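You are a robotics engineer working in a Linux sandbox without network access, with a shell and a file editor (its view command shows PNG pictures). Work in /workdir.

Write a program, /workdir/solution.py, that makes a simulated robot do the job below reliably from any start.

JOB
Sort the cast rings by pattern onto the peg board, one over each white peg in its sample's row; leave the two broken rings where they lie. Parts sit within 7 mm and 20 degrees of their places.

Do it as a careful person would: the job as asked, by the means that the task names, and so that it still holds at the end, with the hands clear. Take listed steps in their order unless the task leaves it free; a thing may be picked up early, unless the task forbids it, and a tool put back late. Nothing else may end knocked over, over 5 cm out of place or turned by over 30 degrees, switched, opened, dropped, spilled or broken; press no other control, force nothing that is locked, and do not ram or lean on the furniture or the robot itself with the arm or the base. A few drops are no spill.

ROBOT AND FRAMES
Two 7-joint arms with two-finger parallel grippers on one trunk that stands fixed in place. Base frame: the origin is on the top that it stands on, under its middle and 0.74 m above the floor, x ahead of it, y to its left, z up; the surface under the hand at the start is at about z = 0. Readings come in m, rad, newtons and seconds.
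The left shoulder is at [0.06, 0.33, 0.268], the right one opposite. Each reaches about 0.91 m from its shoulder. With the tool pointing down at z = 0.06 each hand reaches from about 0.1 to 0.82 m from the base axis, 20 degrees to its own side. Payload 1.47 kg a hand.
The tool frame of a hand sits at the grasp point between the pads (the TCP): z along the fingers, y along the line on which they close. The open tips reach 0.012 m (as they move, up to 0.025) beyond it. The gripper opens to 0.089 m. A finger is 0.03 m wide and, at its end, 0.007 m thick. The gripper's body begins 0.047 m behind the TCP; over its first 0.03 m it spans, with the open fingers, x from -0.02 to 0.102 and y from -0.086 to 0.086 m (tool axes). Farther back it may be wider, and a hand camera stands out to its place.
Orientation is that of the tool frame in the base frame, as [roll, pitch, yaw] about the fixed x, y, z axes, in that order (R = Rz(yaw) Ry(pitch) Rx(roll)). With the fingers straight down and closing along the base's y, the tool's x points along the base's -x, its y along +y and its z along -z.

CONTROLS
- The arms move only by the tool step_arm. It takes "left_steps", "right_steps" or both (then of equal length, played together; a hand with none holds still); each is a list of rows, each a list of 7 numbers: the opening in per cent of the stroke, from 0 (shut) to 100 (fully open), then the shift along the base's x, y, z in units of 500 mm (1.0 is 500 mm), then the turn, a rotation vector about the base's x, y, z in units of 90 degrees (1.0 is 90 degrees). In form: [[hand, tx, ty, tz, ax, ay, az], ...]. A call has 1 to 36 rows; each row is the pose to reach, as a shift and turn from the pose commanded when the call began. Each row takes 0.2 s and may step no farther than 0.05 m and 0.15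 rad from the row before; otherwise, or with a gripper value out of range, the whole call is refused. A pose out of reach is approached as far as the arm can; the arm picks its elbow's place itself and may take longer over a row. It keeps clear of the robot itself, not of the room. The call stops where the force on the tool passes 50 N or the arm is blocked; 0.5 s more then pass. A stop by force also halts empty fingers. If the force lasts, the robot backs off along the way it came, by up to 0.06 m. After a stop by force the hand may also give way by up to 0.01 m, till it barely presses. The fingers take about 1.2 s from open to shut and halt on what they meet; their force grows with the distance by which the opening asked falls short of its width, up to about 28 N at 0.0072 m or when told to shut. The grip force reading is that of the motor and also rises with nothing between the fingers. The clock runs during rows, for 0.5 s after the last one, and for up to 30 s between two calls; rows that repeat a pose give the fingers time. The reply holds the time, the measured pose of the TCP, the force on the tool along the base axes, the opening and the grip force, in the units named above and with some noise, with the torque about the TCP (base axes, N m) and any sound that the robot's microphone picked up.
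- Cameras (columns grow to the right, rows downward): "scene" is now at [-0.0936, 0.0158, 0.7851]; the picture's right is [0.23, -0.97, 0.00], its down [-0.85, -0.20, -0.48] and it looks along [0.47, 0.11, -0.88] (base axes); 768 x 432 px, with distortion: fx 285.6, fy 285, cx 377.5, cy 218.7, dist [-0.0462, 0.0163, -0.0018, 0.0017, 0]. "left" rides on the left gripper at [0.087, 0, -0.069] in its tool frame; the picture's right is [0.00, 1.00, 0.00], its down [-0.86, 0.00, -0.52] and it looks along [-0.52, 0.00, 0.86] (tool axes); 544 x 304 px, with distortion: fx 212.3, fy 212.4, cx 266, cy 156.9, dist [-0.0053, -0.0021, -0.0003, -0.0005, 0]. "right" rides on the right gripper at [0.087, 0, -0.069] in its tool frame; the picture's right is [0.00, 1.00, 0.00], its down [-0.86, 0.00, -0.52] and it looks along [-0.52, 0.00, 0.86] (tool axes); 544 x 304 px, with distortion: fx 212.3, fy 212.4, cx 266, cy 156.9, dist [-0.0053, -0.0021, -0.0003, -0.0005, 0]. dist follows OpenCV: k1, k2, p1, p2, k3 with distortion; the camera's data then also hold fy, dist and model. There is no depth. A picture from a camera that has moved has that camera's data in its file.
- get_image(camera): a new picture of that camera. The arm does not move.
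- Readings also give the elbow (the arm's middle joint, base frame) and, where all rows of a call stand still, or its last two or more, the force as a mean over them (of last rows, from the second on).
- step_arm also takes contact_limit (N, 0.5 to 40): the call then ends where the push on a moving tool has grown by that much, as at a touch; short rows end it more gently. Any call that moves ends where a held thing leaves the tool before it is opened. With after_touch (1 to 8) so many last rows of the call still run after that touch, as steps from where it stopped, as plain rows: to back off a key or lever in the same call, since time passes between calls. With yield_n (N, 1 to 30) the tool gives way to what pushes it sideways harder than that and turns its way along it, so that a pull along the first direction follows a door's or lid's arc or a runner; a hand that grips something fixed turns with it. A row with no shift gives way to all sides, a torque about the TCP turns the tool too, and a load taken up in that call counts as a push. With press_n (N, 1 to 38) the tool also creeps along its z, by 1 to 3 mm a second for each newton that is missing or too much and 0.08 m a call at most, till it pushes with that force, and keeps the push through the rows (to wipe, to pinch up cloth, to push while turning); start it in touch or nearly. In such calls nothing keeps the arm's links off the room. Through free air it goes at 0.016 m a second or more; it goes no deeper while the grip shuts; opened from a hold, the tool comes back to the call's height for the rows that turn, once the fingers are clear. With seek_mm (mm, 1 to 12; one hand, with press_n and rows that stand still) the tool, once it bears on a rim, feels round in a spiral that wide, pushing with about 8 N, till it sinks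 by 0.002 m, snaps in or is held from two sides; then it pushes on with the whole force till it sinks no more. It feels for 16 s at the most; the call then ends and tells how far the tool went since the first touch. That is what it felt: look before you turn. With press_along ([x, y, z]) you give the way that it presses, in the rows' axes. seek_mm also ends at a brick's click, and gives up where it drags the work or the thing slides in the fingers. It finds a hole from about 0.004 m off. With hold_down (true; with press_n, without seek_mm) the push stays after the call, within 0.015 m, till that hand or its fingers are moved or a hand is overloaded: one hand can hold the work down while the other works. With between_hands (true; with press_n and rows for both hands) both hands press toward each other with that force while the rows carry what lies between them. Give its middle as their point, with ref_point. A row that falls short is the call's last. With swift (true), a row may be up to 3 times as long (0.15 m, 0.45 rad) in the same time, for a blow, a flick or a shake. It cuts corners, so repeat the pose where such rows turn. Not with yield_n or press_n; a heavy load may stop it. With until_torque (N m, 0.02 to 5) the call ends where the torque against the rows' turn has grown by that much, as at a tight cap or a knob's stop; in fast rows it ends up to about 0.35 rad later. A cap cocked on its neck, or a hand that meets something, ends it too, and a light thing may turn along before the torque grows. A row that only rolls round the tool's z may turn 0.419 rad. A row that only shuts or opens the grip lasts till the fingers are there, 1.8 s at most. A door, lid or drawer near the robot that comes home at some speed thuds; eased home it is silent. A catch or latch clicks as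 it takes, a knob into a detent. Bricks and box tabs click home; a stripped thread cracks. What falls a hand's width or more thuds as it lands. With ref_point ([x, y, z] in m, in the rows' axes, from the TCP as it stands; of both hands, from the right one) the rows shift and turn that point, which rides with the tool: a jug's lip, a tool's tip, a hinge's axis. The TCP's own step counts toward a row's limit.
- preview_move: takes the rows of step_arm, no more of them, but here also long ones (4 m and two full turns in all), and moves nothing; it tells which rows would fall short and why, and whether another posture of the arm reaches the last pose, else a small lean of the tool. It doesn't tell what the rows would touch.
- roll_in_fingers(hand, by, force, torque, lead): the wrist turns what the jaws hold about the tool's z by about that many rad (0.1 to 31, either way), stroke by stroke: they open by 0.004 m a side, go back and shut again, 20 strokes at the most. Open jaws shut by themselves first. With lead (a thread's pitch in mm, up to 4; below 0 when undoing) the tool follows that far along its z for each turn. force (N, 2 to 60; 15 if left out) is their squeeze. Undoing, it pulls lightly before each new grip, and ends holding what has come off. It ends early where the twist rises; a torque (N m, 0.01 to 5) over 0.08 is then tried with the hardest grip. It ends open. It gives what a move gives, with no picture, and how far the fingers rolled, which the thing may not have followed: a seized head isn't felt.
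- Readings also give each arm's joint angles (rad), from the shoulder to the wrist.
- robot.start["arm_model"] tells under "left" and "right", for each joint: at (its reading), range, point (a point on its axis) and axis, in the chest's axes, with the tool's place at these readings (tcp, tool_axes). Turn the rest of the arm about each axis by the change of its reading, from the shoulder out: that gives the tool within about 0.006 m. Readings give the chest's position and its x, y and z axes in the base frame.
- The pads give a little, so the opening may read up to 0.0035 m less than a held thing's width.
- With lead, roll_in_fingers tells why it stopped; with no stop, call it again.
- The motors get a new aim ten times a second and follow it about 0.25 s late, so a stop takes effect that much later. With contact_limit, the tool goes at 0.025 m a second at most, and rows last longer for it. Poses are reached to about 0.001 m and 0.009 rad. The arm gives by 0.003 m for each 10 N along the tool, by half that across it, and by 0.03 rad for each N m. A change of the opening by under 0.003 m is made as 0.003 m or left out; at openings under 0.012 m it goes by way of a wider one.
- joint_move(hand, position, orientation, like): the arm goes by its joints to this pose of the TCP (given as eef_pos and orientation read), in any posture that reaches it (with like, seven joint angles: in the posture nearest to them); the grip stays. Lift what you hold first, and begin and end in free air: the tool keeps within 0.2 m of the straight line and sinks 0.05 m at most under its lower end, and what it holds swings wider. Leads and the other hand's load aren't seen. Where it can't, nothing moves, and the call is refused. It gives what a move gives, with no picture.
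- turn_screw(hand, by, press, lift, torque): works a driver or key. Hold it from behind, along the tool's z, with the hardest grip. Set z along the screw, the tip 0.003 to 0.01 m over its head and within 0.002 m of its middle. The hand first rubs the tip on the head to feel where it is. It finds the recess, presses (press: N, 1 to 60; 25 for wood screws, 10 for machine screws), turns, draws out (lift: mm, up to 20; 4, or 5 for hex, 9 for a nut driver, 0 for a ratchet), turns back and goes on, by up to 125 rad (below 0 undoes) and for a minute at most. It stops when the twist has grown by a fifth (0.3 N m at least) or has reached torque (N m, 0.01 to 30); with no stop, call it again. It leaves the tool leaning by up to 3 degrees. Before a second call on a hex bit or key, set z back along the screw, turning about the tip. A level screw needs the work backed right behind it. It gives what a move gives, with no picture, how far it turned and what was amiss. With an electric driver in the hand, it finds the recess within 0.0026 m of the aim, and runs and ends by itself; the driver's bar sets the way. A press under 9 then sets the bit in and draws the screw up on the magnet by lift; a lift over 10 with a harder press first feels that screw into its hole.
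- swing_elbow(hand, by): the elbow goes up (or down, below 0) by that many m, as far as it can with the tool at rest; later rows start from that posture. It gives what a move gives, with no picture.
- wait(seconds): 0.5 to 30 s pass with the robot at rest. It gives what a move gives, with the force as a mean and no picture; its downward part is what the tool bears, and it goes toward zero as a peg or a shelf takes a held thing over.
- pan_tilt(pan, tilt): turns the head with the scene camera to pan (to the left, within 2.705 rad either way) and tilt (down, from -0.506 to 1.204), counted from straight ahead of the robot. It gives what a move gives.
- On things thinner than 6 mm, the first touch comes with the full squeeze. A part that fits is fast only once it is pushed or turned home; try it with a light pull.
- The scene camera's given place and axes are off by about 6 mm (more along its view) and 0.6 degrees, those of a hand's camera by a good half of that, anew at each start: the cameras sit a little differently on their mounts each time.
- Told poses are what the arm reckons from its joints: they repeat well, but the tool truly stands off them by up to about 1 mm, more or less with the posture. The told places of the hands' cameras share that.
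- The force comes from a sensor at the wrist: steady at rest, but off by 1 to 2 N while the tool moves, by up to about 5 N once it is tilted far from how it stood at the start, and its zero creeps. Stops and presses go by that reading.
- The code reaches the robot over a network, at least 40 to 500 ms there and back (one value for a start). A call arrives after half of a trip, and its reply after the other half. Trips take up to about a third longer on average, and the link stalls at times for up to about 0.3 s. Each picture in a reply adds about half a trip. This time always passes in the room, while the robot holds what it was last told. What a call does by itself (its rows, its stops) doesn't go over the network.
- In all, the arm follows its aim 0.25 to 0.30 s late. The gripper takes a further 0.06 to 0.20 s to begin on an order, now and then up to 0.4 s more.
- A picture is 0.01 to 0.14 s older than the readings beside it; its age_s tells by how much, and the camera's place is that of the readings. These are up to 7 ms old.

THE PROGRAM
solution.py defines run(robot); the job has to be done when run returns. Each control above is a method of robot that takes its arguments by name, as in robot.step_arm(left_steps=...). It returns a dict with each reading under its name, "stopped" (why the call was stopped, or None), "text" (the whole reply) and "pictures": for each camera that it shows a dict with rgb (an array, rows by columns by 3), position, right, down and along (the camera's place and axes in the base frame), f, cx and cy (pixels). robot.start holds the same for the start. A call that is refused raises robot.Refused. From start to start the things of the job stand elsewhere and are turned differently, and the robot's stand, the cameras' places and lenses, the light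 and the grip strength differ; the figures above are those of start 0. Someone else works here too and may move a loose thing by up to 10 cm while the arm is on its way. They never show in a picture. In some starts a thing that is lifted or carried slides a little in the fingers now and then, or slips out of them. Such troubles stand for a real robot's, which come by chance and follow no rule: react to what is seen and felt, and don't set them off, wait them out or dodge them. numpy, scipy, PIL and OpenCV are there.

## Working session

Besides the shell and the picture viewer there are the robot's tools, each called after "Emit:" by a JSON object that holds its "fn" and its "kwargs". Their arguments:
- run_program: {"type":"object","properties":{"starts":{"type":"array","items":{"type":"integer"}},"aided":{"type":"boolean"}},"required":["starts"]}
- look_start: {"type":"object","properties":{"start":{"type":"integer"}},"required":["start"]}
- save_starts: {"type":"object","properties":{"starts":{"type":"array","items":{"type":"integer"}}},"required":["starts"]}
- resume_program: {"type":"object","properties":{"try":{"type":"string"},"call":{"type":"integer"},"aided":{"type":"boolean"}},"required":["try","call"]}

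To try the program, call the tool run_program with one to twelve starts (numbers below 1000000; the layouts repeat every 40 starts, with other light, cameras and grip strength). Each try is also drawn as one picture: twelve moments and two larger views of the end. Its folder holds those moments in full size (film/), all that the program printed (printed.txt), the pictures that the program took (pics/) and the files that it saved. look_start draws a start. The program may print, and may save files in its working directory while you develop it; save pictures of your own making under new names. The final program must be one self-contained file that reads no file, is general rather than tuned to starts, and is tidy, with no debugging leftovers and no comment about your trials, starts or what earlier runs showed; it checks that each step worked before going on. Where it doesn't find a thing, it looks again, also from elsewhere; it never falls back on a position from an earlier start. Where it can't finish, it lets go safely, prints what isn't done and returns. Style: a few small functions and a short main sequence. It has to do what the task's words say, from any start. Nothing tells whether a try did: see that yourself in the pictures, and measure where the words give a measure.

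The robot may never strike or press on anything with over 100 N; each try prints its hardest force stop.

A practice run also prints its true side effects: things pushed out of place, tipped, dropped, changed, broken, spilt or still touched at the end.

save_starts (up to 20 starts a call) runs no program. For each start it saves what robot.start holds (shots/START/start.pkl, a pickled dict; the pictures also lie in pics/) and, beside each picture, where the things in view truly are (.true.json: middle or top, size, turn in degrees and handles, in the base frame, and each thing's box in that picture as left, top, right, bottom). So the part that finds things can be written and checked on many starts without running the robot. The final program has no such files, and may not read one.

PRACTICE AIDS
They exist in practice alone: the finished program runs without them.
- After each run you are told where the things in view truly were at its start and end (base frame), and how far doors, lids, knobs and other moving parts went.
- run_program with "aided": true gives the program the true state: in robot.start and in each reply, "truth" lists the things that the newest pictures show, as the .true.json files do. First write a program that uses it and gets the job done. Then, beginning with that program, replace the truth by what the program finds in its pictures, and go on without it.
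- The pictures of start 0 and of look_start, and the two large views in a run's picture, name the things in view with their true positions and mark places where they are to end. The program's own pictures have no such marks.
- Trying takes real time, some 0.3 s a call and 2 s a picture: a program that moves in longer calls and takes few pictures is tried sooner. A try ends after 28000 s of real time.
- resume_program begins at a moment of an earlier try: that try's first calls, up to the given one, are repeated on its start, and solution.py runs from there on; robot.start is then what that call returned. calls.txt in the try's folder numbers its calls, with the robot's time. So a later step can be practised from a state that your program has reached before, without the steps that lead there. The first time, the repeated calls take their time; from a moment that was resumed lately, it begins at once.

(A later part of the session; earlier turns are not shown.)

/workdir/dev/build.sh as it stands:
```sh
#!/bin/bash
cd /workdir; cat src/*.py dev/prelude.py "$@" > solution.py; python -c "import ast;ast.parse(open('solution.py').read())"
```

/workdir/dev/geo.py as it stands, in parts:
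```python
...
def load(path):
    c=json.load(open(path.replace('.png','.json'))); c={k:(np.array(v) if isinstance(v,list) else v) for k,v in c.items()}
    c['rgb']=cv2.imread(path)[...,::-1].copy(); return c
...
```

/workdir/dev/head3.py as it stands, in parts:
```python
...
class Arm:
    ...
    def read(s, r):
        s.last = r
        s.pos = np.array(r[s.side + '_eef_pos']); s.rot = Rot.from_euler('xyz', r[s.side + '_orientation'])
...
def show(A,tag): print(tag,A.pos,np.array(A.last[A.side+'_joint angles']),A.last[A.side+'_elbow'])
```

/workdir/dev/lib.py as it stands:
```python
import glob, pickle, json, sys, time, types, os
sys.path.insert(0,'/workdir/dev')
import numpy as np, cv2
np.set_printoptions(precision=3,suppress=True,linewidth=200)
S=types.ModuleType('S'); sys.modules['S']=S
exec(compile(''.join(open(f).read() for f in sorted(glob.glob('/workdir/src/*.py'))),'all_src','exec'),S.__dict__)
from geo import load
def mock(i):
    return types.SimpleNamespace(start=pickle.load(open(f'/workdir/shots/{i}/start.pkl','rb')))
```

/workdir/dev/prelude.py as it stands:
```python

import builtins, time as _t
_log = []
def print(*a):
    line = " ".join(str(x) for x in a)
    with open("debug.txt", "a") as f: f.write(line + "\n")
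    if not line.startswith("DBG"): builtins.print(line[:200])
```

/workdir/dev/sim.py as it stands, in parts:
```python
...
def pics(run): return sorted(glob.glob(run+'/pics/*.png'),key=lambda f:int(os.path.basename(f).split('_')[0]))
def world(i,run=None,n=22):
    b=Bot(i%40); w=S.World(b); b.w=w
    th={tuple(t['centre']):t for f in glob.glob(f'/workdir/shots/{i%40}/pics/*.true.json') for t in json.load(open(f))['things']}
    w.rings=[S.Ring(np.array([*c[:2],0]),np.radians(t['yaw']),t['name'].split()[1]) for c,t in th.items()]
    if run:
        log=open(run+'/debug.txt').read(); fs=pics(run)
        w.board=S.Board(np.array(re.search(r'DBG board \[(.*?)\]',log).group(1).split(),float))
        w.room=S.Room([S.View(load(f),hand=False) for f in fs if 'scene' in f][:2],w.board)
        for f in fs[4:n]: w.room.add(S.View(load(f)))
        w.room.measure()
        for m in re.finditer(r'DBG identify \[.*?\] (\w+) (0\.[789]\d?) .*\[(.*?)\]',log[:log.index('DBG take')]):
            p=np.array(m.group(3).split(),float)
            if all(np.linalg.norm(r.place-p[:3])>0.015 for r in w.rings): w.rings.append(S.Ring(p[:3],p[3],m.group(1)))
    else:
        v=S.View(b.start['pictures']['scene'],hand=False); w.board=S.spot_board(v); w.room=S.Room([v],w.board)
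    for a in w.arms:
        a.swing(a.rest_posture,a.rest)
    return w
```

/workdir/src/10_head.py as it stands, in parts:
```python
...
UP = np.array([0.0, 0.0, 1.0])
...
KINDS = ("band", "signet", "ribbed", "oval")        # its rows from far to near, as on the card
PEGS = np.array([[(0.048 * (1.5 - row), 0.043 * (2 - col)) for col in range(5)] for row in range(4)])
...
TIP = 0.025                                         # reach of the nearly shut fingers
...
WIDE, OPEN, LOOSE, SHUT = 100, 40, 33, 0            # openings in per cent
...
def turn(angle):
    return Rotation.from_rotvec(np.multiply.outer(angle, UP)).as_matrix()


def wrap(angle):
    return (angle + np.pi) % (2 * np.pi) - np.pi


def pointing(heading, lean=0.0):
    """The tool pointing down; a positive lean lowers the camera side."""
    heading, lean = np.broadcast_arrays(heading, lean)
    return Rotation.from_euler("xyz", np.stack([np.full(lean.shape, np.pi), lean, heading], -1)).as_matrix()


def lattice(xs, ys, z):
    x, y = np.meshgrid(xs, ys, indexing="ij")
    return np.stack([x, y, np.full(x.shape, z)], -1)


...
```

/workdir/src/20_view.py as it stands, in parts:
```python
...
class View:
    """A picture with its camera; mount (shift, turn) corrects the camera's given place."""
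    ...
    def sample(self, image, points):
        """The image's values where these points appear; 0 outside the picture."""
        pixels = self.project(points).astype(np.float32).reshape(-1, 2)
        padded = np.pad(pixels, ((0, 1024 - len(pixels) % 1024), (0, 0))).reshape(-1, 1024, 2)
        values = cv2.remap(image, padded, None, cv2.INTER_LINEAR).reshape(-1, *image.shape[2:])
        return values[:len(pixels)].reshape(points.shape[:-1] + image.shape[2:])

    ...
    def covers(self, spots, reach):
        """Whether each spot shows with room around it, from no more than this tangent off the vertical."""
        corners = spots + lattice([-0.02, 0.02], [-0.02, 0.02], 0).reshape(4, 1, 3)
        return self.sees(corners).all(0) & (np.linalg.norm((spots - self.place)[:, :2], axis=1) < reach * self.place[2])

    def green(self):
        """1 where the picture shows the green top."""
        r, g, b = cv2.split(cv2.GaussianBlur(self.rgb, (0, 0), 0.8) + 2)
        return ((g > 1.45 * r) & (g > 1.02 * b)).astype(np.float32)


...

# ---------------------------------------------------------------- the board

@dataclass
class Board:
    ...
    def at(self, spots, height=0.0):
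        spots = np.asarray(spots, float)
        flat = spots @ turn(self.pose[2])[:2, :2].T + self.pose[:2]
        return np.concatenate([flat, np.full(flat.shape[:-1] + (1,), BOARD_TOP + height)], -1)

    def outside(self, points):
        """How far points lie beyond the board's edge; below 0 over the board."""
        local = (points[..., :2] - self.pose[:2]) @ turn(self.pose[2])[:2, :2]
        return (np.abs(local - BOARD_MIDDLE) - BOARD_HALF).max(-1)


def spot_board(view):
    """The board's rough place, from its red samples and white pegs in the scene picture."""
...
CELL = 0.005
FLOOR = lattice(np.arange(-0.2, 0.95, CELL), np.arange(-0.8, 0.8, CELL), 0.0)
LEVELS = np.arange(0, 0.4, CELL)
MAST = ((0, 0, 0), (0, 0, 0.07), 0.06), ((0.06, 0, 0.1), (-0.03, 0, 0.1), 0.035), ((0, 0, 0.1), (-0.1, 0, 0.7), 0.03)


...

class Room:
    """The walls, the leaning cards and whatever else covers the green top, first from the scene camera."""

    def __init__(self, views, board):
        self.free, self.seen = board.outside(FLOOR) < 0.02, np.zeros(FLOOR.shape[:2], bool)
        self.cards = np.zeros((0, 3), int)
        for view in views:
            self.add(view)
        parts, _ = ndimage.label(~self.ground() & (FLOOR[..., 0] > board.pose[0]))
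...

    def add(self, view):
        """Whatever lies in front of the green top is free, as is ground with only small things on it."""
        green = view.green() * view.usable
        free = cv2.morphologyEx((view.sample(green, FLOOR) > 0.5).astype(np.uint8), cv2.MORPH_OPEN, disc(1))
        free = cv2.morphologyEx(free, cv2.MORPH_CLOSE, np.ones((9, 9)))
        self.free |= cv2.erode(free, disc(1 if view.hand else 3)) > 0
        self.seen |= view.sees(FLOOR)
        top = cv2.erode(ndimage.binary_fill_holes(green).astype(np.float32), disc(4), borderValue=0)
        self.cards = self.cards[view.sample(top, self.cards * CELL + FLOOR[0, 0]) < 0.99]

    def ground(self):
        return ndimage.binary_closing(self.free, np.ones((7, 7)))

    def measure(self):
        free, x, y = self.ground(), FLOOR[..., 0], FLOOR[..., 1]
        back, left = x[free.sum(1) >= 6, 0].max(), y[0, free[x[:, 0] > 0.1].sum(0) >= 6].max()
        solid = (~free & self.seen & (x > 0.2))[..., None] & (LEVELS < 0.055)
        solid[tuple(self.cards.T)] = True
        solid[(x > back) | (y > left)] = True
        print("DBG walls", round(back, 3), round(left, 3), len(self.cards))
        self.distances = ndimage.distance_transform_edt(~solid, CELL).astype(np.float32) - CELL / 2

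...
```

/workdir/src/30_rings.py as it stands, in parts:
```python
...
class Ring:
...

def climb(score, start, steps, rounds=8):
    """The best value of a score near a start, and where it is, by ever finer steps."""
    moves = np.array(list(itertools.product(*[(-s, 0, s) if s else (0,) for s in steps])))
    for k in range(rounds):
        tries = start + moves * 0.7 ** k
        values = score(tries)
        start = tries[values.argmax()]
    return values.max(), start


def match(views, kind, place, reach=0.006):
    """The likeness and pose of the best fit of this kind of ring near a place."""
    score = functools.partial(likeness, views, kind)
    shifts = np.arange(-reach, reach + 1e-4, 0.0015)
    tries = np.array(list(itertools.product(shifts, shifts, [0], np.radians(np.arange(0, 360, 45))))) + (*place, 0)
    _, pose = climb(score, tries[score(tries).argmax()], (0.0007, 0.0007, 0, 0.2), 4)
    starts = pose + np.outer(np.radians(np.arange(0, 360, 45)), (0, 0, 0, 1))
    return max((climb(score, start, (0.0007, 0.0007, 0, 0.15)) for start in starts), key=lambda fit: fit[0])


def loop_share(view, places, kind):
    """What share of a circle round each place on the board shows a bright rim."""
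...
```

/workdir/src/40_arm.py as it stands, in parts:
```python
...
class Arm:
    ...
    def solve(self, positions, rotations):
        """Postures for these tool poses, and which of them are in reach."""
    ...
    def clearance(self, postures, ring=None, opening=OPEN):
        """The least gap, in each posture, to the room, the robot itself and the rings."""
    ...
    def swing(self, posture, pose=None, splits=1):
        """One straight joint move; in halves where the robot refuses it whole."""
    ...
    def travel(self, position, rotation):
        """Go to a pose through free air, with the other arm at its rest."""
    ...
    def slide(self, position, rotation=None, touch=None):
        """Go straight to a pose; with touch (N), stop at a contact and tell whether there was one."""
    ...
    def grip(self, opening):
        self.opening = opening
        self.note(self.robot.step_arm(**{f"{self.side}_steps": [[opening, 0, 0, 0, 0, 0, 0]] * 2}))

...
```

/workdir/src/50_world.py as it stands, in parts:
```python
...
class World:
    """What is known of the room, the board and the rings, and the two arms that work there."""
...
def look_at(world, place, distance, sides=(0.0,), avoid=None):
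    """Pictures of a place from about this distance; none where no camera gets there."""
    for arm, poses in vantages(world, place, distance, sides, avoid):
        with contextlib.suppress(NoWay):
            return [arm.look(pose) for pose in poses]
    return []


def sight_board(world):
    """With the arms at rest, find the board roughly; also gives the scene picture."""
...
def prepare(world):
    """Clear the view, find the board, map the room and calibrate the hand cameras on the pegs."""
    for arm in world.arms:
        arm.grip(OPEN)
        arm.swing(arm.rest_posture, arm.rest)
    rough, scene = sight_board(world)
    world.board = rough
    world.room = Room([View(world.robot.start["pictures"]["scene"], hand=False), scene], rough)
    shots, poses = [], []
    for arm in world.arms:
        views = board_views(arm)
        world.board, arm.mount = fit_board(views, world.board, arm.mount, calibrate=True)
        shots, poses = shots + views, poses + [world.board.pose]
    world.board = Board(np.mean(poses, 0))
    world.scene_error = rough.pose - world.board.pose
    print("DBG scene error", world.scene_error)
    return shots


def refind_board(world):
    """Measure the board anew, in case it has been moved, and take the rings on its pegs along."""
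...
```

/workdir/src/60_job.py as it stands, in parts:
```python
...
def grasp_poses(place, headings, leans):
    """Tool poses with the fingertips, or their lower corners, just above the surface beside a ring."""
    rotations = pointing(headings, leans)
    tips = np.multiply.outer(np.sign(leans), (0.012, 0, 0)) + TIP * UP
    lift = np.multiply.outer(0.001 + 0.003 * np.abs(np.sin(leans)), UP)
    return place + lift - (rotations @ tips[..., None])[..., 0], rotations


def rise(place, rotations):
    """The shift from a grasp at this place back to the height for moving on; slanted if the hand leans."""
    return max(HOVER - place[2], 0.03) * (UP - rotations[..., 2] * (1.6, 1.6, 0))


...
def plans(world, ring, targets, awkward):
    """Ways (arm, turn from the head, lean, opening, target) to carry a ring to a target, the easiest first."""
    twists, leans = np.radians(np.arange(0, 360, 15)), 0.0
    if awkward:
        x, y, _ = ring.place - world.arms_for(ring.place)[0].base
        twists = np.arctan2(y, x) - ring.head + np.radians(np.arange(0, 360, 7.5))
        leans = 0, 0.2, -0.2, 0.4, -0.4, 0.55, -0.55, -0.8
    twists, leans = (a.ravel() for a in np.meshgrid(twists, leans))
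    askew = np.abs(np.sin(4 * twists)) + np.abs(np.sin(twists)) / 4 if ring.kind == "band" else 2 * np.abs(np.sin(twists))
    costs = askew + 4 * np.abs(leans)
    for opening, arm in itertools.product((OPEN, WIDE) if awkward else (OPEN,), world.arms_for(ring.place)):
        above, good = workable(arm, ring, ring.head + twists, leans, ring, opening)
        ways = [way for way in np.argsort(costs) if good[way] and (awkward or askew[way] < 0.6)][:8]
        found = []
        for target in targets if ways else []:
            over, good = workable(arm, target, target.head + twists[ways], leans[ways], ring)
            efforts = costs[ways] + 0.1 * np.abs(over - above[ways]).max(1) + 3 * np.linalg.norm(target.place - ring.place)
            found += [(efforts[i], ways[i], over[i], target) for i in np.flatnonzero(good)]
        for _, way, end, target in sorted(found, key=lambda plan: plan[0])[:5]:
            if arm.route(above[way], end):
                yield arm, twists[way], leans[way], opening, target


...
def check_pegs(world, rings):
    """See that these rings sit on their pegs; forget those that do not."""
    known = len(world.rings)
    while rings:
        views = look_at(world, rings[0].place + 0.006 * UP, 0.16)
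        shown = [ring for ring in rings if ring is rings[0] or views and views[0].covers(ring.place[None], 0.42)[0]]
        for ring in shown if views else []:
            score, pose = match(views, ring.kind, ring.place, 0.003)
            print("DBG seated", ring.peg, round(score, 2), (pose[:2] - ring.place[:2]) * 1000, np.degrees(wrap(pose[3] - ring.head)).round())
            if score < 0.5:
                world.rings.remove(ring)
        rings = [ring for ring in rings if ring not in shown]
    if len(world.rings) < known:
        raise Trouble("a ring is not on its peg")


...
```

View /tmp/m.png

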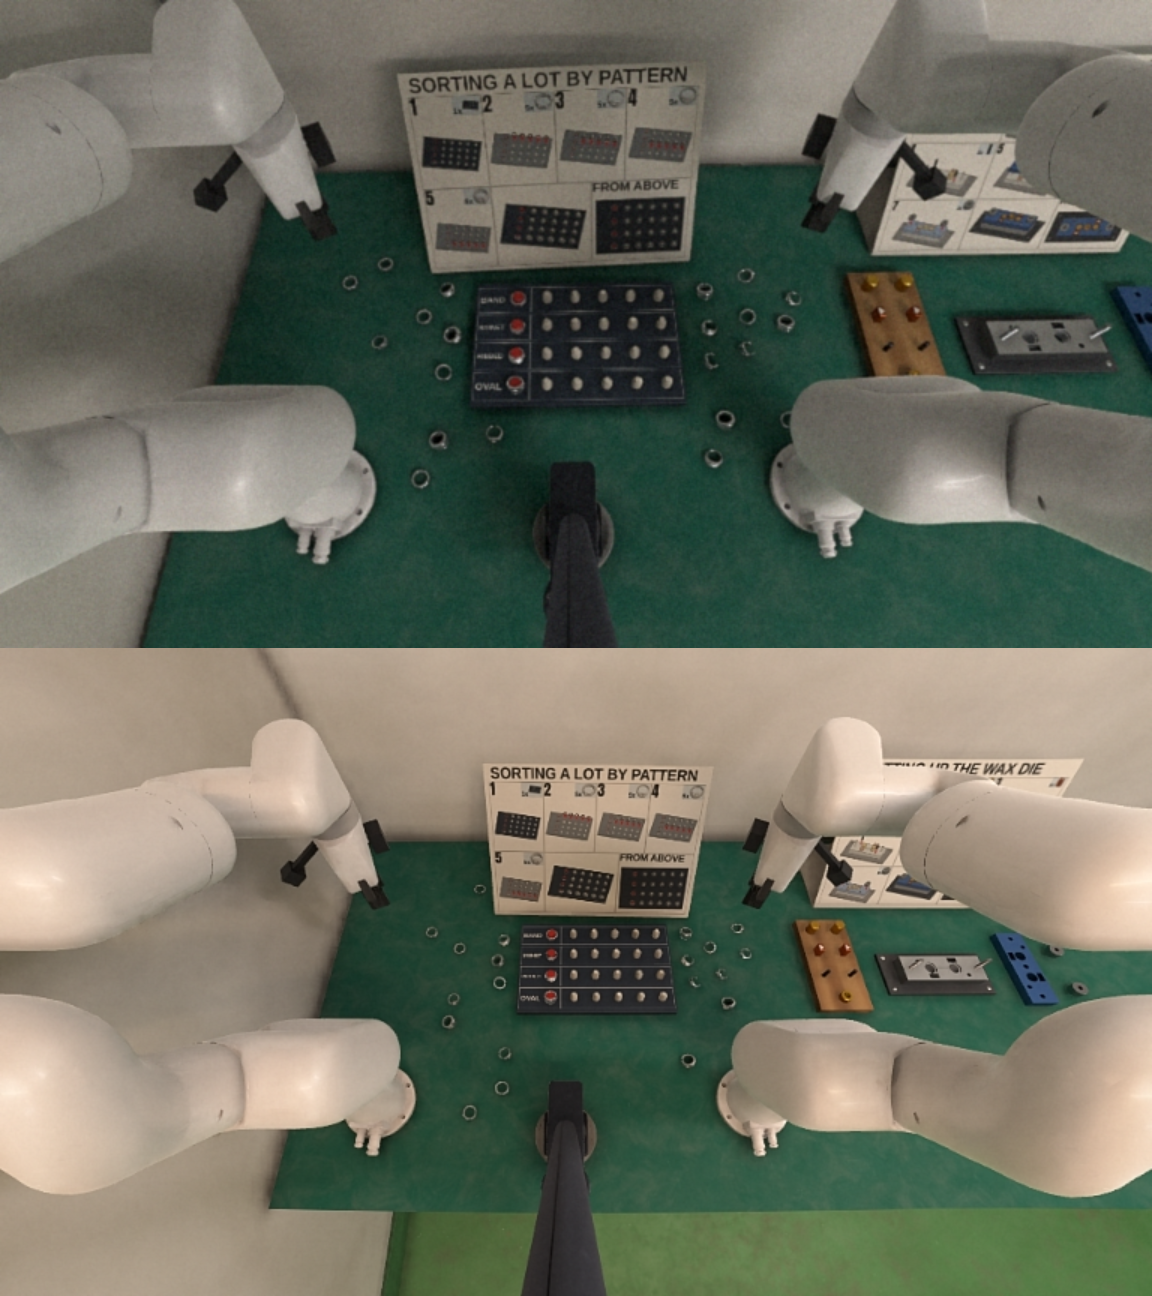

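```bash
cd /workdir && python - <<'E'
import re
p='src/20_view.py'; s=open(p).read()
# move climb to the picture section
r=open('src/30_rings.py').read()
a=r.index('def climb'); b=r.index('def match')
climb=r[a:b]; r=r[:a]+r[b:]; open('src/30_rings.py','w').write(r)
s=s.replace('# ---------------------------------------------------------------- the board\n', climb+'# ---------------------------------------------------------------- the board\n')
old=s[s.index('class Room:'):s.index('    def add(self, view):')]
new='''def fit_card(view, board):
    """Place and turn of the lower edge of the card that leans behind the board; None if it does not show."""
    slope = np.array([0.5, 0, np.sqrt(0.75)])
    edges = [((0, y, 0), slope) for y in np.linspace(-0.2, 0.2, 24)]
    edges += [(slope * up + (0, side * CARD_HALF, 0), (0, -side, 0)) for side in (1, -1) for up in np.linspace(0.01, 0.11, 12)]
    points, inward = map(np.array, zip(*edges))

    def contrast(poses):
        on, off = ((points + inward * k) @ turn(-poses[:, 2]) + poses[:, None] * (1, 1, 0) + 0.002 * UP for k in (0.003, -0.003))
        on, off = view.sample(view.red, on), view.sample(view.red, off)
        return ((on - off) / (on + off + 1)).mean(1)

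    tries = np.array(list(itertools.product(np.arange(0.1, 0.2, 0.004), np.arange(-0.05, 0.13, 0.006), np.arange(-0.12, 0.13, 0.02))))
    tries += board.pose * (1, 1, 0)
    score, pose = climb(contrast, tries[contrast(tries).argmax()], (0.002, 0.003, 0.01))
    print("DBG card", round(score, 2), pose)
    return pose if score > 0.25 else None


class Room:
    """The walls, the leaning cards and whatever else covers the green top, first from the scene camera."""

    def __init__(self, views, board):
        self.free, self.seen = board.outside(FLOOR) < 0.02, np.zeros(FLOOR.shape[:2], bool)
        self.cards = np.zeros((0, 3), int)
        for view in views:
            self.add(view)
        parts, _ = ndimage.label(~self.ground() & (FLOOR[..., 0] > board.pose[0]))
        hidden = parts == parts[-1, FLOOR.shape[1] // 2]
        depth, card = hidden * np.cumsum(hidden, 0) * CELL, fit_card(views[-1], board)
        if card is not None:
            x, y, _ = np.moveaxis((FLOOR - card * (1, 1, 0)) @ turn(card[2]), -1, 0)
            depth = np.where(np.abs(y) < CARD_HALF + 0.08, (x + 0.008) * (np.abs(y) < CARD_HALF + 0.006), depth)
        height = np.minimum(0.01 + depth * np.sqrt(3), 0.27) * (depth > 0) * (FLOOR[..., 0] < board.pose[0] + 0.4)
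        self.cards = np.argwhere(LEVELS < height[..., None])
        for view in views:
            self.add(view)
        self.measure()

'''
s=s.replace(old,new)
s=s.replace('LEVELS = np.arange(0, 0.4, CELL)\n','LEVELS = np.arange(0, 0.4, CELL)\nCARD_HALF = 0.21                                    # half the width of a card; it leans at 60 degrees\n')
open(p,'w').write(s)
p='src/50_world.py'; s=open(p).read()
s=s.replace('''    world.board = rough
    world.room = Room([View(world.robot.start["pictures"]["scene"], hand=False), scene], rough)
''','''    scenes = [View(world.robot.start["pictures"]["scene"], hand=False), scene]
    world.board, world.room = rough, Room(scenes, rough)
''')
s=s.replace('''    print("DBG scene error", world.scene_error)
''','''    print("DBG scene error", world.scene_error)
    for view in scenes:
        view.place -= world.scene_error * (1, 1, 0)
    world.room = Room(scenes, world.board)
''')
open(p,'w').write(s)
p='dev/sim.py'; s=open(p).read()
s=s.replace('''        w.room=S.Room([S.View(load(f),hand=False) for f in fs if 'scene' in f][:2],w.board)
''','''        sc=[S.View(load(f),hand=False) for f in fs if 'scene' in f][:2]; err=S.spot_board(sc[1]).pose-w.board.pose
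        for v in sc: v.place-=err*(1,1,0)
        w.room=S.Room(sc,w.board)
''')
open(p,'w').write(s)
E
cat > dev/b.py <<'E'
from sim import *
for i in range(20):
    v=S.View(mock(i).start['pictures']['scene'],hand=False); B=S.spot_board(v)
    if B is None: print(i,'no board'); continue
    t=time.time(); print(i,end=' '); c=S.fit_card(v,B); print('   ',None if c is None else c-B.pose*(1,1,0),round(time.time()-t,2))
for st in (0,1,3,4,6,7):
    run=f'runs/014_start{st}'; v=S.View(load([f for f in pics(run) if 'scene' in f][1]),hand=False); B=S.spot_board(v); c=S.fit_card(v,B); print(st,c-B.pose*(1,1,0))
E
python dev/b.py
```

```text
0 DBG card 0.65 [0.528 0.026 0.058]
    [0.149 0.067 0.058] 1.02
1 DBG card 0.57 [0.504 0.025 0.   ]
    [0.126 0.076 0.   ] 0.21
2 DBG card 0.51 [ 0.486 -0.01  -0.008]
    [ 0.153  0.091 -0.008] 0.21
3 DBG card 0.62 [ 0.472 -0.034 -0.041]
    [ 0.142  0.064 -0.041] 0.32
4 DBG card 0.65 [0.417 0.01  0.052]
    [0.136 0.066 0.052] 0.2
5 DBG card 0.66 [ 0.477 -0.066  0.003]
    [0.141 0.033 0.003] 0.18
6 DBG card 0.63 [ 0.45  -0.051 -0.018]
    [ 0.128  0.048 -0.018] 0.33
7 DBG card 0.52 [ 0.48  -0.09  -0.001]
    [ 0.14   0.003 -0.001] 0.36
8 DBG card 0.58 [ 0.489 -0.073  0.005]
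    [0.148 0.036 0.005] 0.2
9 DBG card 0.51 [ 0.426  0.007 -0.017]
    [ 0.147  0.054 -0.017] 0.2
10 DBG card 0.6 [ 0.451 -0.034 -0.039]
    [ 0.128  0.063 -0.039] 0.32
11 DBG card 0.53 [ 0.459 -0.028  0.001]
    [0.135 0.069 0.001] 0.33
12 DBG card 0.52 [ 0.53  -0.014 -0.032]
    [ 0.141  0.036 -0.032] 0.33
13 DBG card 0.53 [ 0.485 -0.054  0.011]
    [0.14  0.047 0.011] 0.16
14 DBG card 0.67 [ 0.437 -0.018 -0.045]
    [ 0.148  0.033 -0.045] 0.18
15 DBG card 0.44 [ 0.496 -0.011  0.021]
    [0.154 0.024 0.021] 0.25
16 DBG card 0.53 [ 0.542 -0.091 -0.006]
    [ 0.15  -0.034 -0.006] 0.16
17 DBG card 0.69 [ 0.499 -0.036 -0.004]
    [ 0.162  0.007 -0.004] 0.27
18 DBG card 0.69 [ 0.464 -0.038 -0.035]
    [ 0.134  0.072 -0.035] 0.35
19 DBG card 0.53 [ 0.432 -0.017  0.013]
    [0.147 0.036 0.013] 0.31
DBG card 0.69 [0.53  0.024 0.06 ]
0 [0.147 0.066 0.06 ]
DBG card 0.62 [ 0.504  0.025 -0.002]
1 [ 0.128  0.075 -0.002]
DBG card 0.62 [ 0.472 -0.034 -0.043]
3 [ 0.143  0.064 -0.043]
DBG card 0.66 [0.414 0.01  0.051]
4 [0.137 0.067 0.051]
DBG card 0.65 [ 0.45  -0.052 -0.019]
6 [ 0.129  0.047 -0.019]
DBG card 0.53 [ 0.481 -0.089 -0.014]
7 [ 0.14   0.004 -0.014]
```

```bash
cd /workdir && sed -i 's/np.arange(-0.05, 0.13, 0.006)/np.arange(-0.08, 0.16, 0.006)/' src/20_view.py && (time python dev/a.py 014_start4 014_start6 9 014_start0 014_start3 2>&1 | grep -v DBG)
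```

```text
== 014_start4 21
0 reloc band [0.078 0.207 0.   ] left -233 0.55 40 [0.27 0.21 0.  ] [True] 2.6
0 reloc signet [ 0.154 -0.311  0.   ] right 416 0.55 100 [ 0.36 -0.3   0.  ] [False, False, True, True] 2.4
0 reloc ribbed [ 0.101 -0.195  0.   ] right 27 -0.55 40 [ 0.12 -0.09  0.  ] [True] 1.5
0 reloc oval [ 0.154 -0.217  0.   ] right 541 0.4 40 [ 0.12 -0.09  0.  ] [True] 1.5
0 reloc oval [0.132 0.185 0.   ] left 15 0.4 40 [0.27 0.21 0.  ] [True] 1.3
NONE band [0.142 0.398 0.   ] [False, True, True, True]
== 014_start6 22
0 reloc band [0.042 0.168 0.   ] right -180 0.4 40 [0.12 0.06 0.  ] [False, True, True, True] 16.1
0 reloc band [0.085 0.114 0.   ] left 132 -0.55 40 [0.12 0.06 0.  ] [True] 2.3
0 reloc band [0.532 0.194 0.   ] left 232 -0.8 40 [0.42 0.18 0.  ] [True] 1.9
0 reloc signet [ 0.204 -0.402  0.   ] right 183 -0.4 40 [ 0.3  -0.36  0.  ] [True] 1.8
0 reloc oval [ 0.134 -0.225  0.   ] right 537 0.55 40 [ 0.18 -0.12  0.  ] [True] 1.6
0 reloc ribbed [ 0.146 -0.386  0.   ] right -232 0.55 40 [ 0.3  -0.36  0.  ] [False, True, True, True] 1.7
== 9 16
0 reloc band [0.044 0.219 0.   ] left -223 0.55 40 [0.3  0.24 0.  ] [False, True, True, True] 2.2
0 reloc signet [0.12  0.195 0.   ] left 356 -0.55 40 [0.12 0.06 0.  ] [True] 1.1
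0 reloc signet [ 0.128 -0.217  0.   ] right 177 -0.55 40 [ 0.12 -0.09  0.  ] [True] 1.5
0 reloc ribbed [ 0.17 -0.37  0.  ] right -152 0.55 40 [ 0.3  -0.36  0.  ] [True] 1.2
0 reloc oval [ 0.142 -0.161  0.   ] right 357 -0.4 40 [ 0.12 -0.09  0.  ] [True] 1.3
NONE band [0.456 0.248 0.   ] [True]
== 014_start0 22
0 reloc band [0.152 0.359 0.   ] left 456 0.55 100 [0.3  0.36 0.  ] [False, False, True, True] 2.5
0 reloc band [0.215 0.33  0.   ] left 2 0.4 40 [0.3  0.36 0.  ] [True] 9.2
== 014_start3 22
0 reloc ribbed [ 0.151 -0.285  0.   ] right 540 0.55 40 [ 0.3  -0.36  0.  ] [True] 1.0
0 reloc oval [ 0.228 -0.306  0.   ] right 180 0.4 40 [ 0.3  -0.36  0.  ] [True] 6.0
real	2m58.834s
user	2m45.945s
sys	0m6.227s
```

```bash
cd /workdir && cat > dev/exp.py <<'E'

def run(robot):
    np.set_printoptions(precision=4, suppress=True, linewidth=200)
    world = World(robot)
    for arm in world.arms:
        arm.grip(OPEN)
        arm.swing(arm.rest_posture, arm.rest)
    rough, scene = sight_board(world)
    world.board, world.room = rough, Room([View(robot.start["pictures"]["scene"], hand=False), scene], rough)
    arm = world.arms[0]
    # camera side towards the wall is bad: lean fingers to the wall, camera side up
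    R = pointing(np.pi / 2, -1.1)
    p = np.array([0.36, 0.36, 0.12])
    arm.travel(p, R)
    arm.grip(0)
    v = View(robot.get_image(camera="left")["pictures"]["left"])
    for k in range(3):
        if arm.slide(arm.position + (0, 0.07, 0), touch=3):
            break
    tips = arm.measured + np.array([[0.015, 0, TIP], [-0.015, 0, TIP]]) @ R.T
    print("wall at", tips[:, 1].max(), tips)
    arm.slide(p)
    arm.grip(OPEN)
    for x in (0.3, 0.45):
        for v in look_at(world, np.array([x, 0.42, 0]), 0.2):
            world.room.add(v)
            ys = np.arange(0.4, 0.6, 0.001)
            pts = lattice([x], ys, 0)[0]
            g = v.sample(v.green(), pts)
            print("edge", x, ys[g > 0.5].max(), v.place)
    world.room.measure()
E
dev/build.sh dev/exp.py
```

```text
(no output)
```

Emit:
{"fn": "run_program", "kwargs": {"starts": [4,6,9]}}

```text
start 4: the program ran to its end; ended at 43 s after 18 calls; force stops 0; side effects: none; picture: runs/018_start4/film.png
truly, at the start (base frame, m): cast band ring middle [0.394, 0.354, 0.003], turned -21.0 degrees; cast band ring middle [0.078, 0.207, 0.003], turned 166.0 degrees; cast band ring middle [0.329, 0.227, 0.003], turned 17.0 degrees; cast band ring middle [0.429, 0.301, 0.003], turned -154.0 degrees; cast signet ring middle [0.14, 0.109, 0.003], turned 179.0 degrees; cast signet ring middle [0.353, -0.354, 0.003], turned 98.0 degrees; cast signet ring middle [0.154, -0.311, 0.003], turned -52.0 degrees; cast signet ring middle [0.396, -0.286, 0.003], turned -67.0 degrees; cast signet ring middle [0.286, 0.291, 0.003], turned -120.0 degrees; cast ribbed ring middle [0.235, 0.188, 0.004], turned 18.0 degrees; cast ribbed ring middle [0.304, -0.215, 0.004], turned 139.0 degrees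; cast ribbed ring middle [0.379, 0.195, 0.004], turned -130.0 degrees; cast ribbed ring middle [0.101, -0.195, 0.004], turned 159.0 degrees; cast ribbed ring middle [0.32, -0.276, 0.004], turned -44.0 degrees; cast oval ring middle [0.154, -0.217, 0.006], turned -153.0 degrees; cast oval ring middle [0.367, -0.215, 0.006], turned -171.0 degrees
truly, at the end (base frame, m): cast band ring middle [0.394, 0.354, 0.003], turned -21.0 degrees; cast band ring middle [0.142, 0.398, 0.003], turned -81.0 degrees; cast band ring middle [0.078, 0.207, 0.003], turned 166.0 degrees; cast band ring middle [0.329, 0.227, 0.003], turned 17.0 degrees; cast band ring middle [0.429, 0.301, 0.003], turned -154.0 degrees; cast signet ring middle [0.14, 0.109, 0.003], turned 179.0 degrees; cast signet ring middle [0.353, -0.354, 0.003], turned 98.0 degrees; cast signet ring middle [0.154, -0.311, 0.003], turned -52.0 degrees; cast signet ring middle [0.396, -0.286, 0.003], turned -67.0 degrees; cast signet ring middle [0.286, 0.291, 0.003], turned -120.0 degrees; cast ribbed ring middle [0.235, 0.188, 0.004], turned 18.0 degrees; cast ribbed ring middle [0.304, -0.215, 0.004], turned 139.0 degrees; cast ribbed ring middle [0.379, 0.195, 0.004], turned -130.0 degrees; cast ribbed ring middle [0.101, -0.195, 0.004], turned 159.0 degrees; cast ribbed ring middle [0.32, -0.276, 0.004], turned -44.0 degrees; cast oval ring middle [0.154, -0.217, 0.006], turned -153.0 degrees
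wall at 0.5506841258229195 [[0.3599 0.5507 0.1217]
 [0.3599 0.5371 0.095 ]]
edge 0.3 0.5020000000000001 [0.2714 0.4475 0.1996]
edge 0.45 0.4820000000000001 [0.4354 0.4564 0.1999]

start 6: the program ran to its end; ended at 40 s after 17 calls; force stops 0; side effects: none; picture: runs/018_start6/film.png
truly, at the start (base frame, m): cast band ring middle [0.417, 0.287, 0.003], turned 20.0 degrees; cast band ring middle [0.042, 0.168, 0.003], turned 136.0 degrees; cast band ring middle [0.085, 0.114, 0.003], turned 47.0 degrees; cast band ring middle [0.377, 0.222, 0.003], turned 7.0 degrees; cast band ring middle [0.532, 0.194, 0.003], turned 67.0 degrees; cast signet ring middle [0.149, 0.112, 0.003], turned -133.0 degrees; cast signet ring middle [0.364, -0.375, 0.003], turned 100.0 degrees; cast signet ring middle [0.204, -0.402, 0.003], turned -67.0 degrees; cast signet ring middle [0.428, -0.37, 0.003], turned -103.0 degrees; cast signet ring middle [0.26, 0.221, 0.003], turned -166.0 degrees; cast ribbed ring middle [0.295, 0.132, 0.004], turned 24.0 degrees; cast ribbed ring middle [0.348, -0.251, 0.004], turned 118.0 degrees; cast ribbed ring middle [0.398, 0.13, 0.004], turned -131.0 degrees; cast ribbed ring middle [0.378, -0.302, 0.004], turned -46.0 degrees; cast oval ring middle [0.134, -0.225, 0.006], turned -137.0 degrees; cast oval ring middle [0.413, -0.255, 0.006], turned 175.0 degrees
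truly, at the end (base frame, m): cast band ring middle [0.417, 0.287, 0.003], turned 20.0 degrees; cast band ring middle [0.042, 0.168, 0.003], turned 136.0 degrees; cast band ring middle [0.085, 0.114, 0.003], turned 47.0 degrees; cast band ring middle [0.377, 0.222, 0.003], turned 7.0 degrees; cast band ring middle [0.532, 0.194, 0.003], turned 67.0 degrees; cast signet ring middle [0.149, 0.112, 0.003], turned -133.0 degrees; cast signet ring middle [0.364, -0.375, 0.003], turned 100.0 degrees; cast signet ring middle [0.428, -0.37, 0.003], turned -103.0 degrees; cast signet ring middle [0.26, 0.221, 0.003], turned -166.0 degrees; cast ribbed ring middle [0.295, 0.132, 0.004], turned 24.0 degrees; cast ribbed ring middle [0.348, -0.251, 0.004], turned 118.0 degrees; cast ribbed ring middle [0.398, 0.13, 0.004], turned -131.0 degrees; cast ribbed ring middle [0.378, -0.302, 0.004], turned -46.0 degrees; cast oval ring middle [0.134, -0.225, 0.006], turned -137.0 degrees; cast oval ring middle [0.413, -0.255, 0.006], turned 175.0 degrees; cast oval ring middle [0.249, -0.318, 0.006], turned -141.0 degrees
wall at 0.5009841258229195 [[0.3598 0.501  0.1217]
 [0.3598 0.4874 0.095 ]]
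edge 0.3 0.4790000000000001 [0.3069 0.3996 0.2028]
edge 0.45 0.4770000000000001 [0.4505 0.3975 0.2033]

start 9: the program ran to its end; ended at 44 s after 18 calls; force stops 0; side effects: none; picture: runs/018_start9/film.png
truly, at the start (base frame, m): cast band ring middle [0.268, 0.333, 0.003], turned 9.0 degrees; cast band ring middle [0.21, 0.253, 0.003], turned -161.0 degrees; cast band ring middle [0.044, 0.219, 0.003], turned 147.0 degrees; cast band ring middle [0.367, 0.288, 0.003], turned 74.0 degrees; cast band ring middle [0.456, 0.248, 0.003], turned -141.0 degrees; cast signet ring middle [0.12, 0.195, 0.003], turned -175.0 degrees; cast signet ring middle [0.395, -0.329, 0.003], turned 101.0 degrees; cast signet ring middle [0.128, -0.217, 0.003], turned 2.0 degrees; cast signet ring middle [0.387, -0.284, 0.003], turned -88.0 degrees; cast signet ring middle [0.368, 0.195, 0.003], turned -128.0 degrees; cast ribbed ring middle [0.142, 0.114, 0.004], turned 46.0 degrees; cast ribbed ring middle [0.322, -0.213, 0.004], turned 128.0 degrees; cast ribbed ring middle [0.267, 0.184, 0.004], turned -104.0 degrees; cast ribbed ring middle [0.17, -0.37, 0.004], turned 162.0 degrees; cast ribbed ring middle [0.339, -0.271, 0.004], turned -36.0 degrees; cast oval ring middle [0.142, -0.161, 0.006], turned -150.0 degrees
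truly, at the end (base frame, m): cast band ring middle [0.268, 0.333, 0.003], turned 9.0 degrees; cast band ring middle [0.21, 0.253, 0.003], turned -161.0 degrees; cast band ring middle [0.044, 0.219, 0.003], turned 147.0 degrees; cast band ring middle [0.367, 0.288, 0.003], turned 74.0 degrees; cast band ring middle [0.456, 0.248, 0.003], turned -141.0 degrees; cast signet ring middle [0.12, 0.195, 0.003], turned -175.0 degrees; cast signet ring middle [0.395, -0.329, 0.003], turned 101.0 degrees; cast signet ring middle [0.128, -0.217, 0.003], turned 2.0 degrees; cast signet ring middle [0.387, -0.284, 0.003], turned -88.0 degrees; cast signet ring middle [0.368, 0.195, 0.003], turned -128.0 degrees; cast ribbed ring middle [0.142, 0.114, 0.004], turned 46.0 degrees; cast ribbed ring middle [0.322, -0.213, 0.004], turned 128.0 degrees; cast ribbed ring middle [0.267, 0.184, 0.004], turned -104.0 degrees; cast ribbed ring middle [0.17, -0.37, 0.004], turned 162.0 degrees; cast ribbed ring middle [0.339, -0.271, 0.004], turned -36.0 degrees; cast oval ring middle [0.142, -0.161, 0.006], turned -150.0 degrees
wall at 0.5506841258229195 [[0.3603 0.5507 0.1217]
 [0.3603 0.5371 0.095 ]]
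edge 0.3 0.5410000000000001 [0.2595 0.4207 0.2002]
edge 0.45 0.5420000000000001 [0.4116 0.4363 0.2011]
```

```bash
cd /workdir && grep -h -E "walls|stop" runs/018_start*/debug.txt; cat > /tmp/mm.py <<'E'
import sys; sys.path.insert(0,'/workdir/dev')
from sim import *
rows=[]
for st in (4,6,9):
    fs=[f for f in pics(f'runs/018_start{st}') if 'left' in f][-3:]
    rows.append(np.hstack([cv2.imread(f) for f in fs]))
cv2.imwrite('/tmp/m.png',np.vstack(rows))
E
python /tmp/mm.py
```

```text
DBG walls 0.625 0.515 590857
DBG stop stopped in row 9 (left hand): the force on the tool changed by as much as was asked; the c [0.3599 0.5216 0.1197] 0.0
DBG walls 0.625 0.525 590056
DBG walls 0.65 0.465 626906
DBG stop stopped in row 16 (left hand): the force on the tool changed by as much as was asked; the  [0.3598 0.4719 0.1197] 0.0
DBG walls 0.67 0.47 626419
DBG walls 0.62 0.525 576776
DBG stop stopped in row 9 (left hand): the force on the tool changed by as much as was asked; the c [0.3603 0.5216 0.1197] 0.0
DBG walls 0.62 0.535 576422
```

View /tmp/m.png

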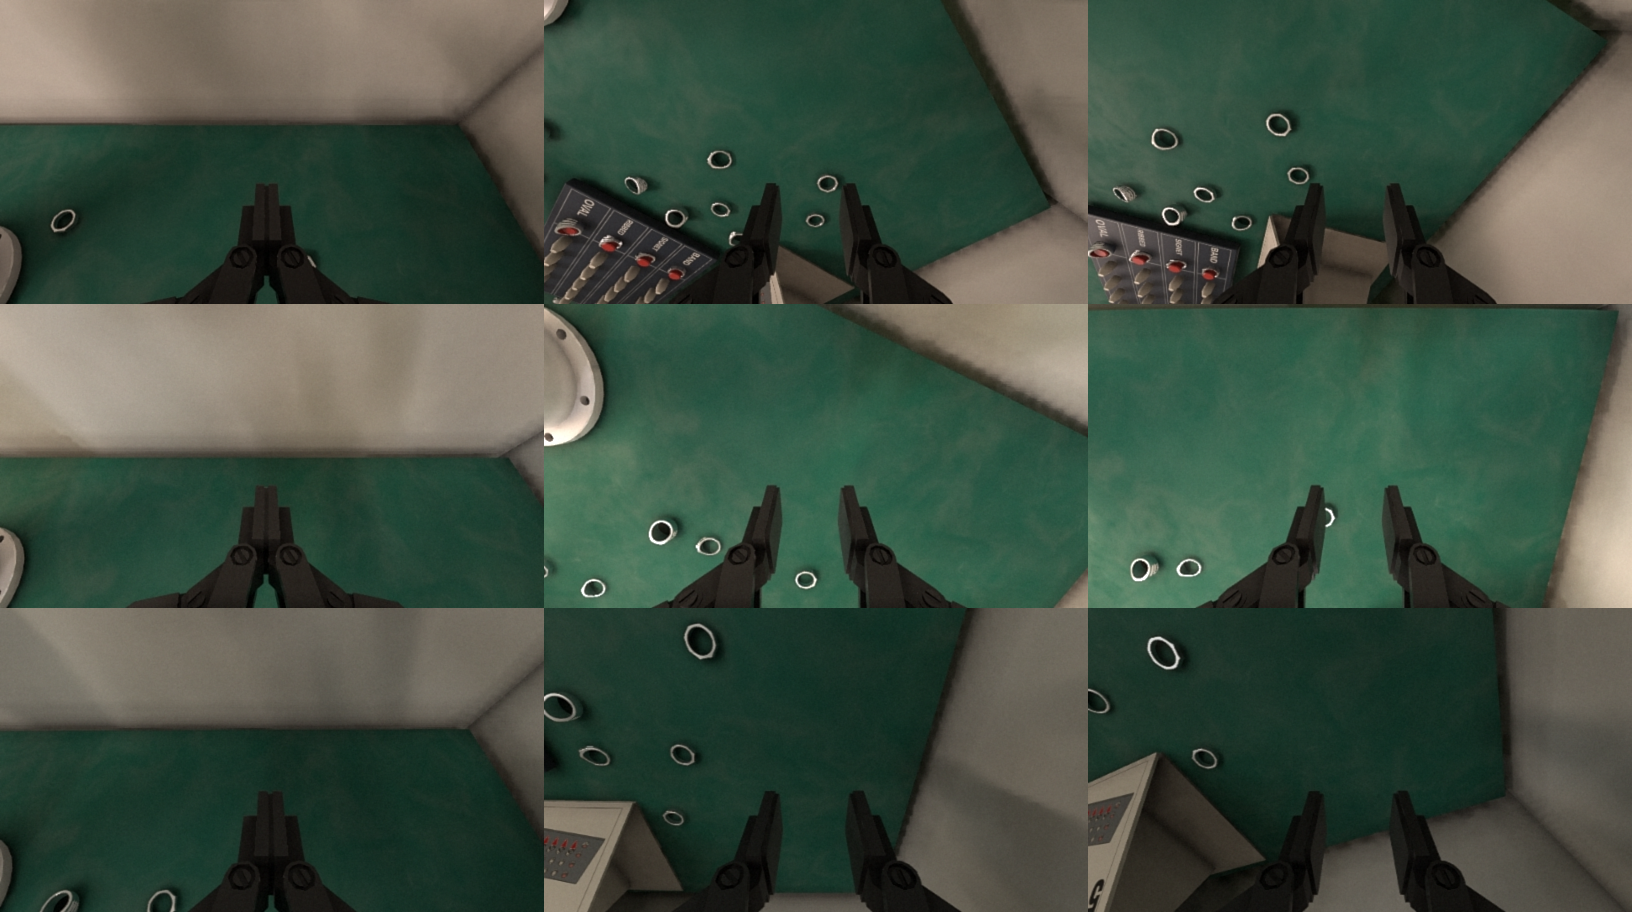

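```bash
cd /workdir && python - <<'E'
p='src/20_view.py'; s=open(p).read()
s=s.replace("solid[(x > back) | (y > left)] = True","solid[(x > back) | (y > left)] = False\n        solid[(x > back) | (y > left + 0.012)] = True     # the side wall stands off the top's edge")
open(p,'w').write(s)
E
cat > dev/b.py <<'E'
from sim import *
w=world(4,'runs/014_start4'); ring=S.Ring(np.array([0.142,0.398,0]),np.radians(-81),'band'); w.rings.append(ring)
arm=w.arms[0]
x,y,_=ring.place-arm.base; b=np.arctan2(y,x)
for op in (40,100):
  for lean in (0.3,0.4,0.55,0.7,-0.4,-0.55,-0.8):
    out=[]
    for off in np.radians(np.arange(-52.5,10,7.5)):
        h=np.array([b+off+(np.pi if lean<0 else 0)]); p,R=S.grasp_poses(ring.place,h,np.array([lean])); back=S.rise(ring.place,R)
        c=[]
        for P,rg,o in ((p+0.002*S.UP,ring,op),(p+0.3*back,ring,op),(p+back,None,40)):
            q,g=arm.solve(P,R); c.append(arm.clearance(q,rg,o)[0]*1000 if g[0] else -99)
        out.append('%3d/%3d/%3d'%tuple(c))
    print(op,'%5.2f'%lean,' | '.join(out))
E
python dev/b.py
```

```text
DBG card 0.66 [0.418 0.014 0.051]
DBG walls 0.625 0.515 593693
DBG walls 0.625 0.515 593399
40  0.30 -99/-99/-99 | -99/-99/-99 | -99/-99/-99 | -99/-99/-99 | -99/-99/-99 | -99/-99/-99 | -99/-99/-99 | -99/-99/-99 | -99/-99/-99
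40  0.40 -99/-99/-99 | -99/-99/-99 | -99/-99/ 13 | -99/-99/ 16 | -99/-99/ 19 | -99/-99/ 15 | -99/-99/  8 | -99/-99/ -4 | -99/-99/-16
40  0.55 -99/  0/ 12 | -99/  0/  9 |  -3/  2/  9 |  -1/  4/ 11 |   0/  7/  4 |  -8/  0/ -8 | -20/-11/-20 | -30/-19/-34 | -30/-31/-51
40  0.70  -4/ -5/ 10 |  -2/ -3/  5 |  -1/  0/  2 |   0/  3/  3 |   0/ -3/-12 | -11/-17/-31 | -22/-30/-47 | -31/-40/-57 | -47/-57/-57
40 -0.40 -99/-99/-99 | -99/-99/-99 | -99/-99/-25 | -99/-99/-27 | -99/-99/-99 | -99/-99/-99 | -99/-99/-99 | -99/-99/-99 | -99/-99/-99
40 -0.55 -99/-18/ -4 | -99/-21/ -4 | -99/-99/ -3 | -99/-99/-99 | -99/-99/-99 | -99/-99/-99 | -99/-99/-99 | -99/-99/-99 | -99/-99/-99
40 -0.80 -99/-99/-99 | -99/-99/-99 | -99/-99/-99 | -99/-99/-99 | -99/-99/-99 | -99/-99/-99 | -99/-99/-99 | -99/-99/-99 | -99/-99/-99
100  0.30 -99/-99/-99 | -99/-99/-99 | -99/-99/-99 | -99/-99/-99 | -99/-99/-99 | -99/-99/-99 | -99/-99/-99 | -99/-99/-99 | -99/-99/-99
100  0.40 -99/-99/-99 | -99/-99/-99 | -99/-99/ 13 | -99/-99/ 16 | -99/-99/ 19 | -99/-99/ 15 | -99/-99/  8 | -99/-99/ -4 | -99/-99/-16
100  0.55 -99/-14/ 12 | -99/ -9/  9 | -10/ -2/  9 |  -5/  3/ 11 |   1/  9/  4 |  -8/  0/ -8 | -20/-11/-20 | -30/-19/-34 | -30/-31/-51
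100  0.70 -18/ -9/ 10 | -13/ -3/  5 |  -7/  1/  2 |  -1/  6/  3 |   0/ -3/-12 | -11/-17/-31 | -22/-30/-47 | -31/-40/-57 | -47/-57/-57
100 -0.40 -99/-99/-99 | -99/-99/-99 | -99/-99/-25 | -99/-99/-27 | -99/-99/-99 | -99/-99/-99 | -99/-99/-99 | -99/-99/-99 | -99/-99/-99
100 -0.55 -99/-18/ -4 | -99/-21/ -4 | -99/-99/ -3 | -99/-99/-99 | -99/-99/-99 | -99/-99/-99 | -99/-99/-99 | -99/-99/-99 | -99/-99/-99
100 -0.80 -99/-99/-99 | -99/-99/-99 | -99/-99/-99 | -99/-99/-99 | -99/-99/-99 | -99/-99/-99 | -99/-99/-99 | -99/-99/-99 | -99/-99/-99
```

```bash
cd /workdir && python - <<'E'
p='src/20_view.py'; s=open(p).read()
s=s.replace("        solid[(x > back) | (y > left)] = False\n","        solid[y > left] = False\n")
open(p,'w').write(s)
p='src/60_job.py'; s=open(p).read()
s=s.replace('''            score, pose = match(views, ring.kind, ring.place, 0.003)
            print("DBG seated", ring.peg, round(score, 2), (pose[:2] - ring.place[:2]) * 1000, np.degrees(wrap(pose[3] - ring.head)).round())
            if score < 0.5:
''','''            share = loop_share(views[0], ring.place + lattice(*[np.arange(-0.003, 0.0031, 0.001)] * 2, 0).reshape(-1, 3), ring.kind).max()
            print("DBG seated", ring.peg, round(share, 2))
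            if share < 0.45:
''')
s=s.replace("np.radians(np.arange(0, 360, 7.5))\n        leans","np.radians(np.arange(0, 360, 5))\n        leans")
open(p,'w').write(s)
E
grep -n "loop_share" -r dev/*.py | head; python dev/a.py 014_start4 | grep -v DBG
```

```text
== 014_start4 21
0 reloc band [0.078 0.207 0.   ] left -233 0.55 40 [0.27 0.21 0.  ] [True] 1.9
0 reloc signet [ 0.154 -0.311  0.   ] right 413 0.55 100 [ 0.36 -0.3   0.  ] [False, False, True, True] 3.0
0 reloc ribbed [ 0.101 -0.195  0.   ] right 24 -0.55 40 [ 0.12 -0.09  0.  ] [True] 1.7
0 reloc oval [ 0.154 -0.217  0.   ] right 538 0.4 40 [ 0.12 -0.09  0.  ] [True] 1.7
0 reloc oval [0.132 0.185 0.   ] left 13 0.4 40 [0.27 0.21 0.  ] [True] 1.6
NONE band [0.142 0.398 0.   ] [False, True, True, True]
```

```bash
cd /workdir && cat > dev/b.py <<'E'
from sim import *
a=[];b=[]
for st in (1,7,3):
    run=f'runs/014_start{st}'; log=open(run+'/debug.txt').read()
    ms=re.findall(r'DBG board \[(.*?)\] mount \[(.*?)\]',log)
    B=S.Board(np.mean([np.array(m[0].split(),float) for m in ms[:2]],0)); mount={'left':np.array(ms[0][1].split(),float)/1000,'right':np.array(ms[1][1].split(),float)/1000}
    for f in pics(run)[4:]:
        side='left' if 'left' in f else 'right' if 'right' in f else None
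        if not side: continue
        v=S.View(load(f),mount[side])
        if not 0.14<v.place[2]<0.22: continue
        for peg in np.ndindex(4,5):
            p=B.at(S.PEGS[peg])
            if v.covers(p[None],0.42)[0]:
                a.append(S.loop_share(v,p[None],S.KINDS[peg[0]])[0]); b.append(S.loop_share(v,p+S.lattice(*[np.arange(-0.003,0.0031,0.001)]*2,0).reshape(-1,3),S.KINDS[peg[0]]).max())
for x in (a,b): print(np.bincount(np.round(np.array(x)*24).astype(int),minlength=25))
E
python dev/b.py
```

```text
[115   1   7   9  21  33  41   7   0   0   0   0   0   0   0   3  11  24  17  10  19  13  22  42 736]
[  0   0   0   0   0   0   4  48  69  48  40  15  10   0   0   0   0   0   0   0   0   0   2  10 885]
```

```bash
cd /workdir && grep -h "DBG seated" runs/014_start*/debug.txt | sed 's/[(),]//g' | awk '{r=$3; s=$5; n[r]++; sum[r]+=s; if(!(r in m)||s<m[r])m[r]=s; if (s<0.7) low[r]++} END{for(r in n)print r,n[r],sum[r]/n[r],m[r],low[r]}'; grep -h "DBG held" runs/014_start*/debug.txt | sed 's/[][(),]/ /g' | awk '{r=$3; s=$5; n[r]++; sum[r]+=s; if(!(r in m)||s<m[r])m[r]=s; dx=$6<0?-$6:$6; dy=$7<0?-$7:$7; if(dx>mx[r])mx[r]=dx; if(dy>my[r])my[r]=dy} END{for(r in n)print r,n[r],sum[r]/n[r],m[r],mx[r],my[r]}'
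```

```text
0 50 0.751 0.58 15
1 53 0.749245 0.51 14
2 52 0.714423 0.47 25
3 55 0.864545 0.76 
0 27 0.621111 0.01 2.3948 1.9646
1 29 0.496897 0.31 2.2724 2.115
2 28 0.351071 0.18 2.19 1.8749
3 31 0.536129 0.38 3.1412 1.9357
```

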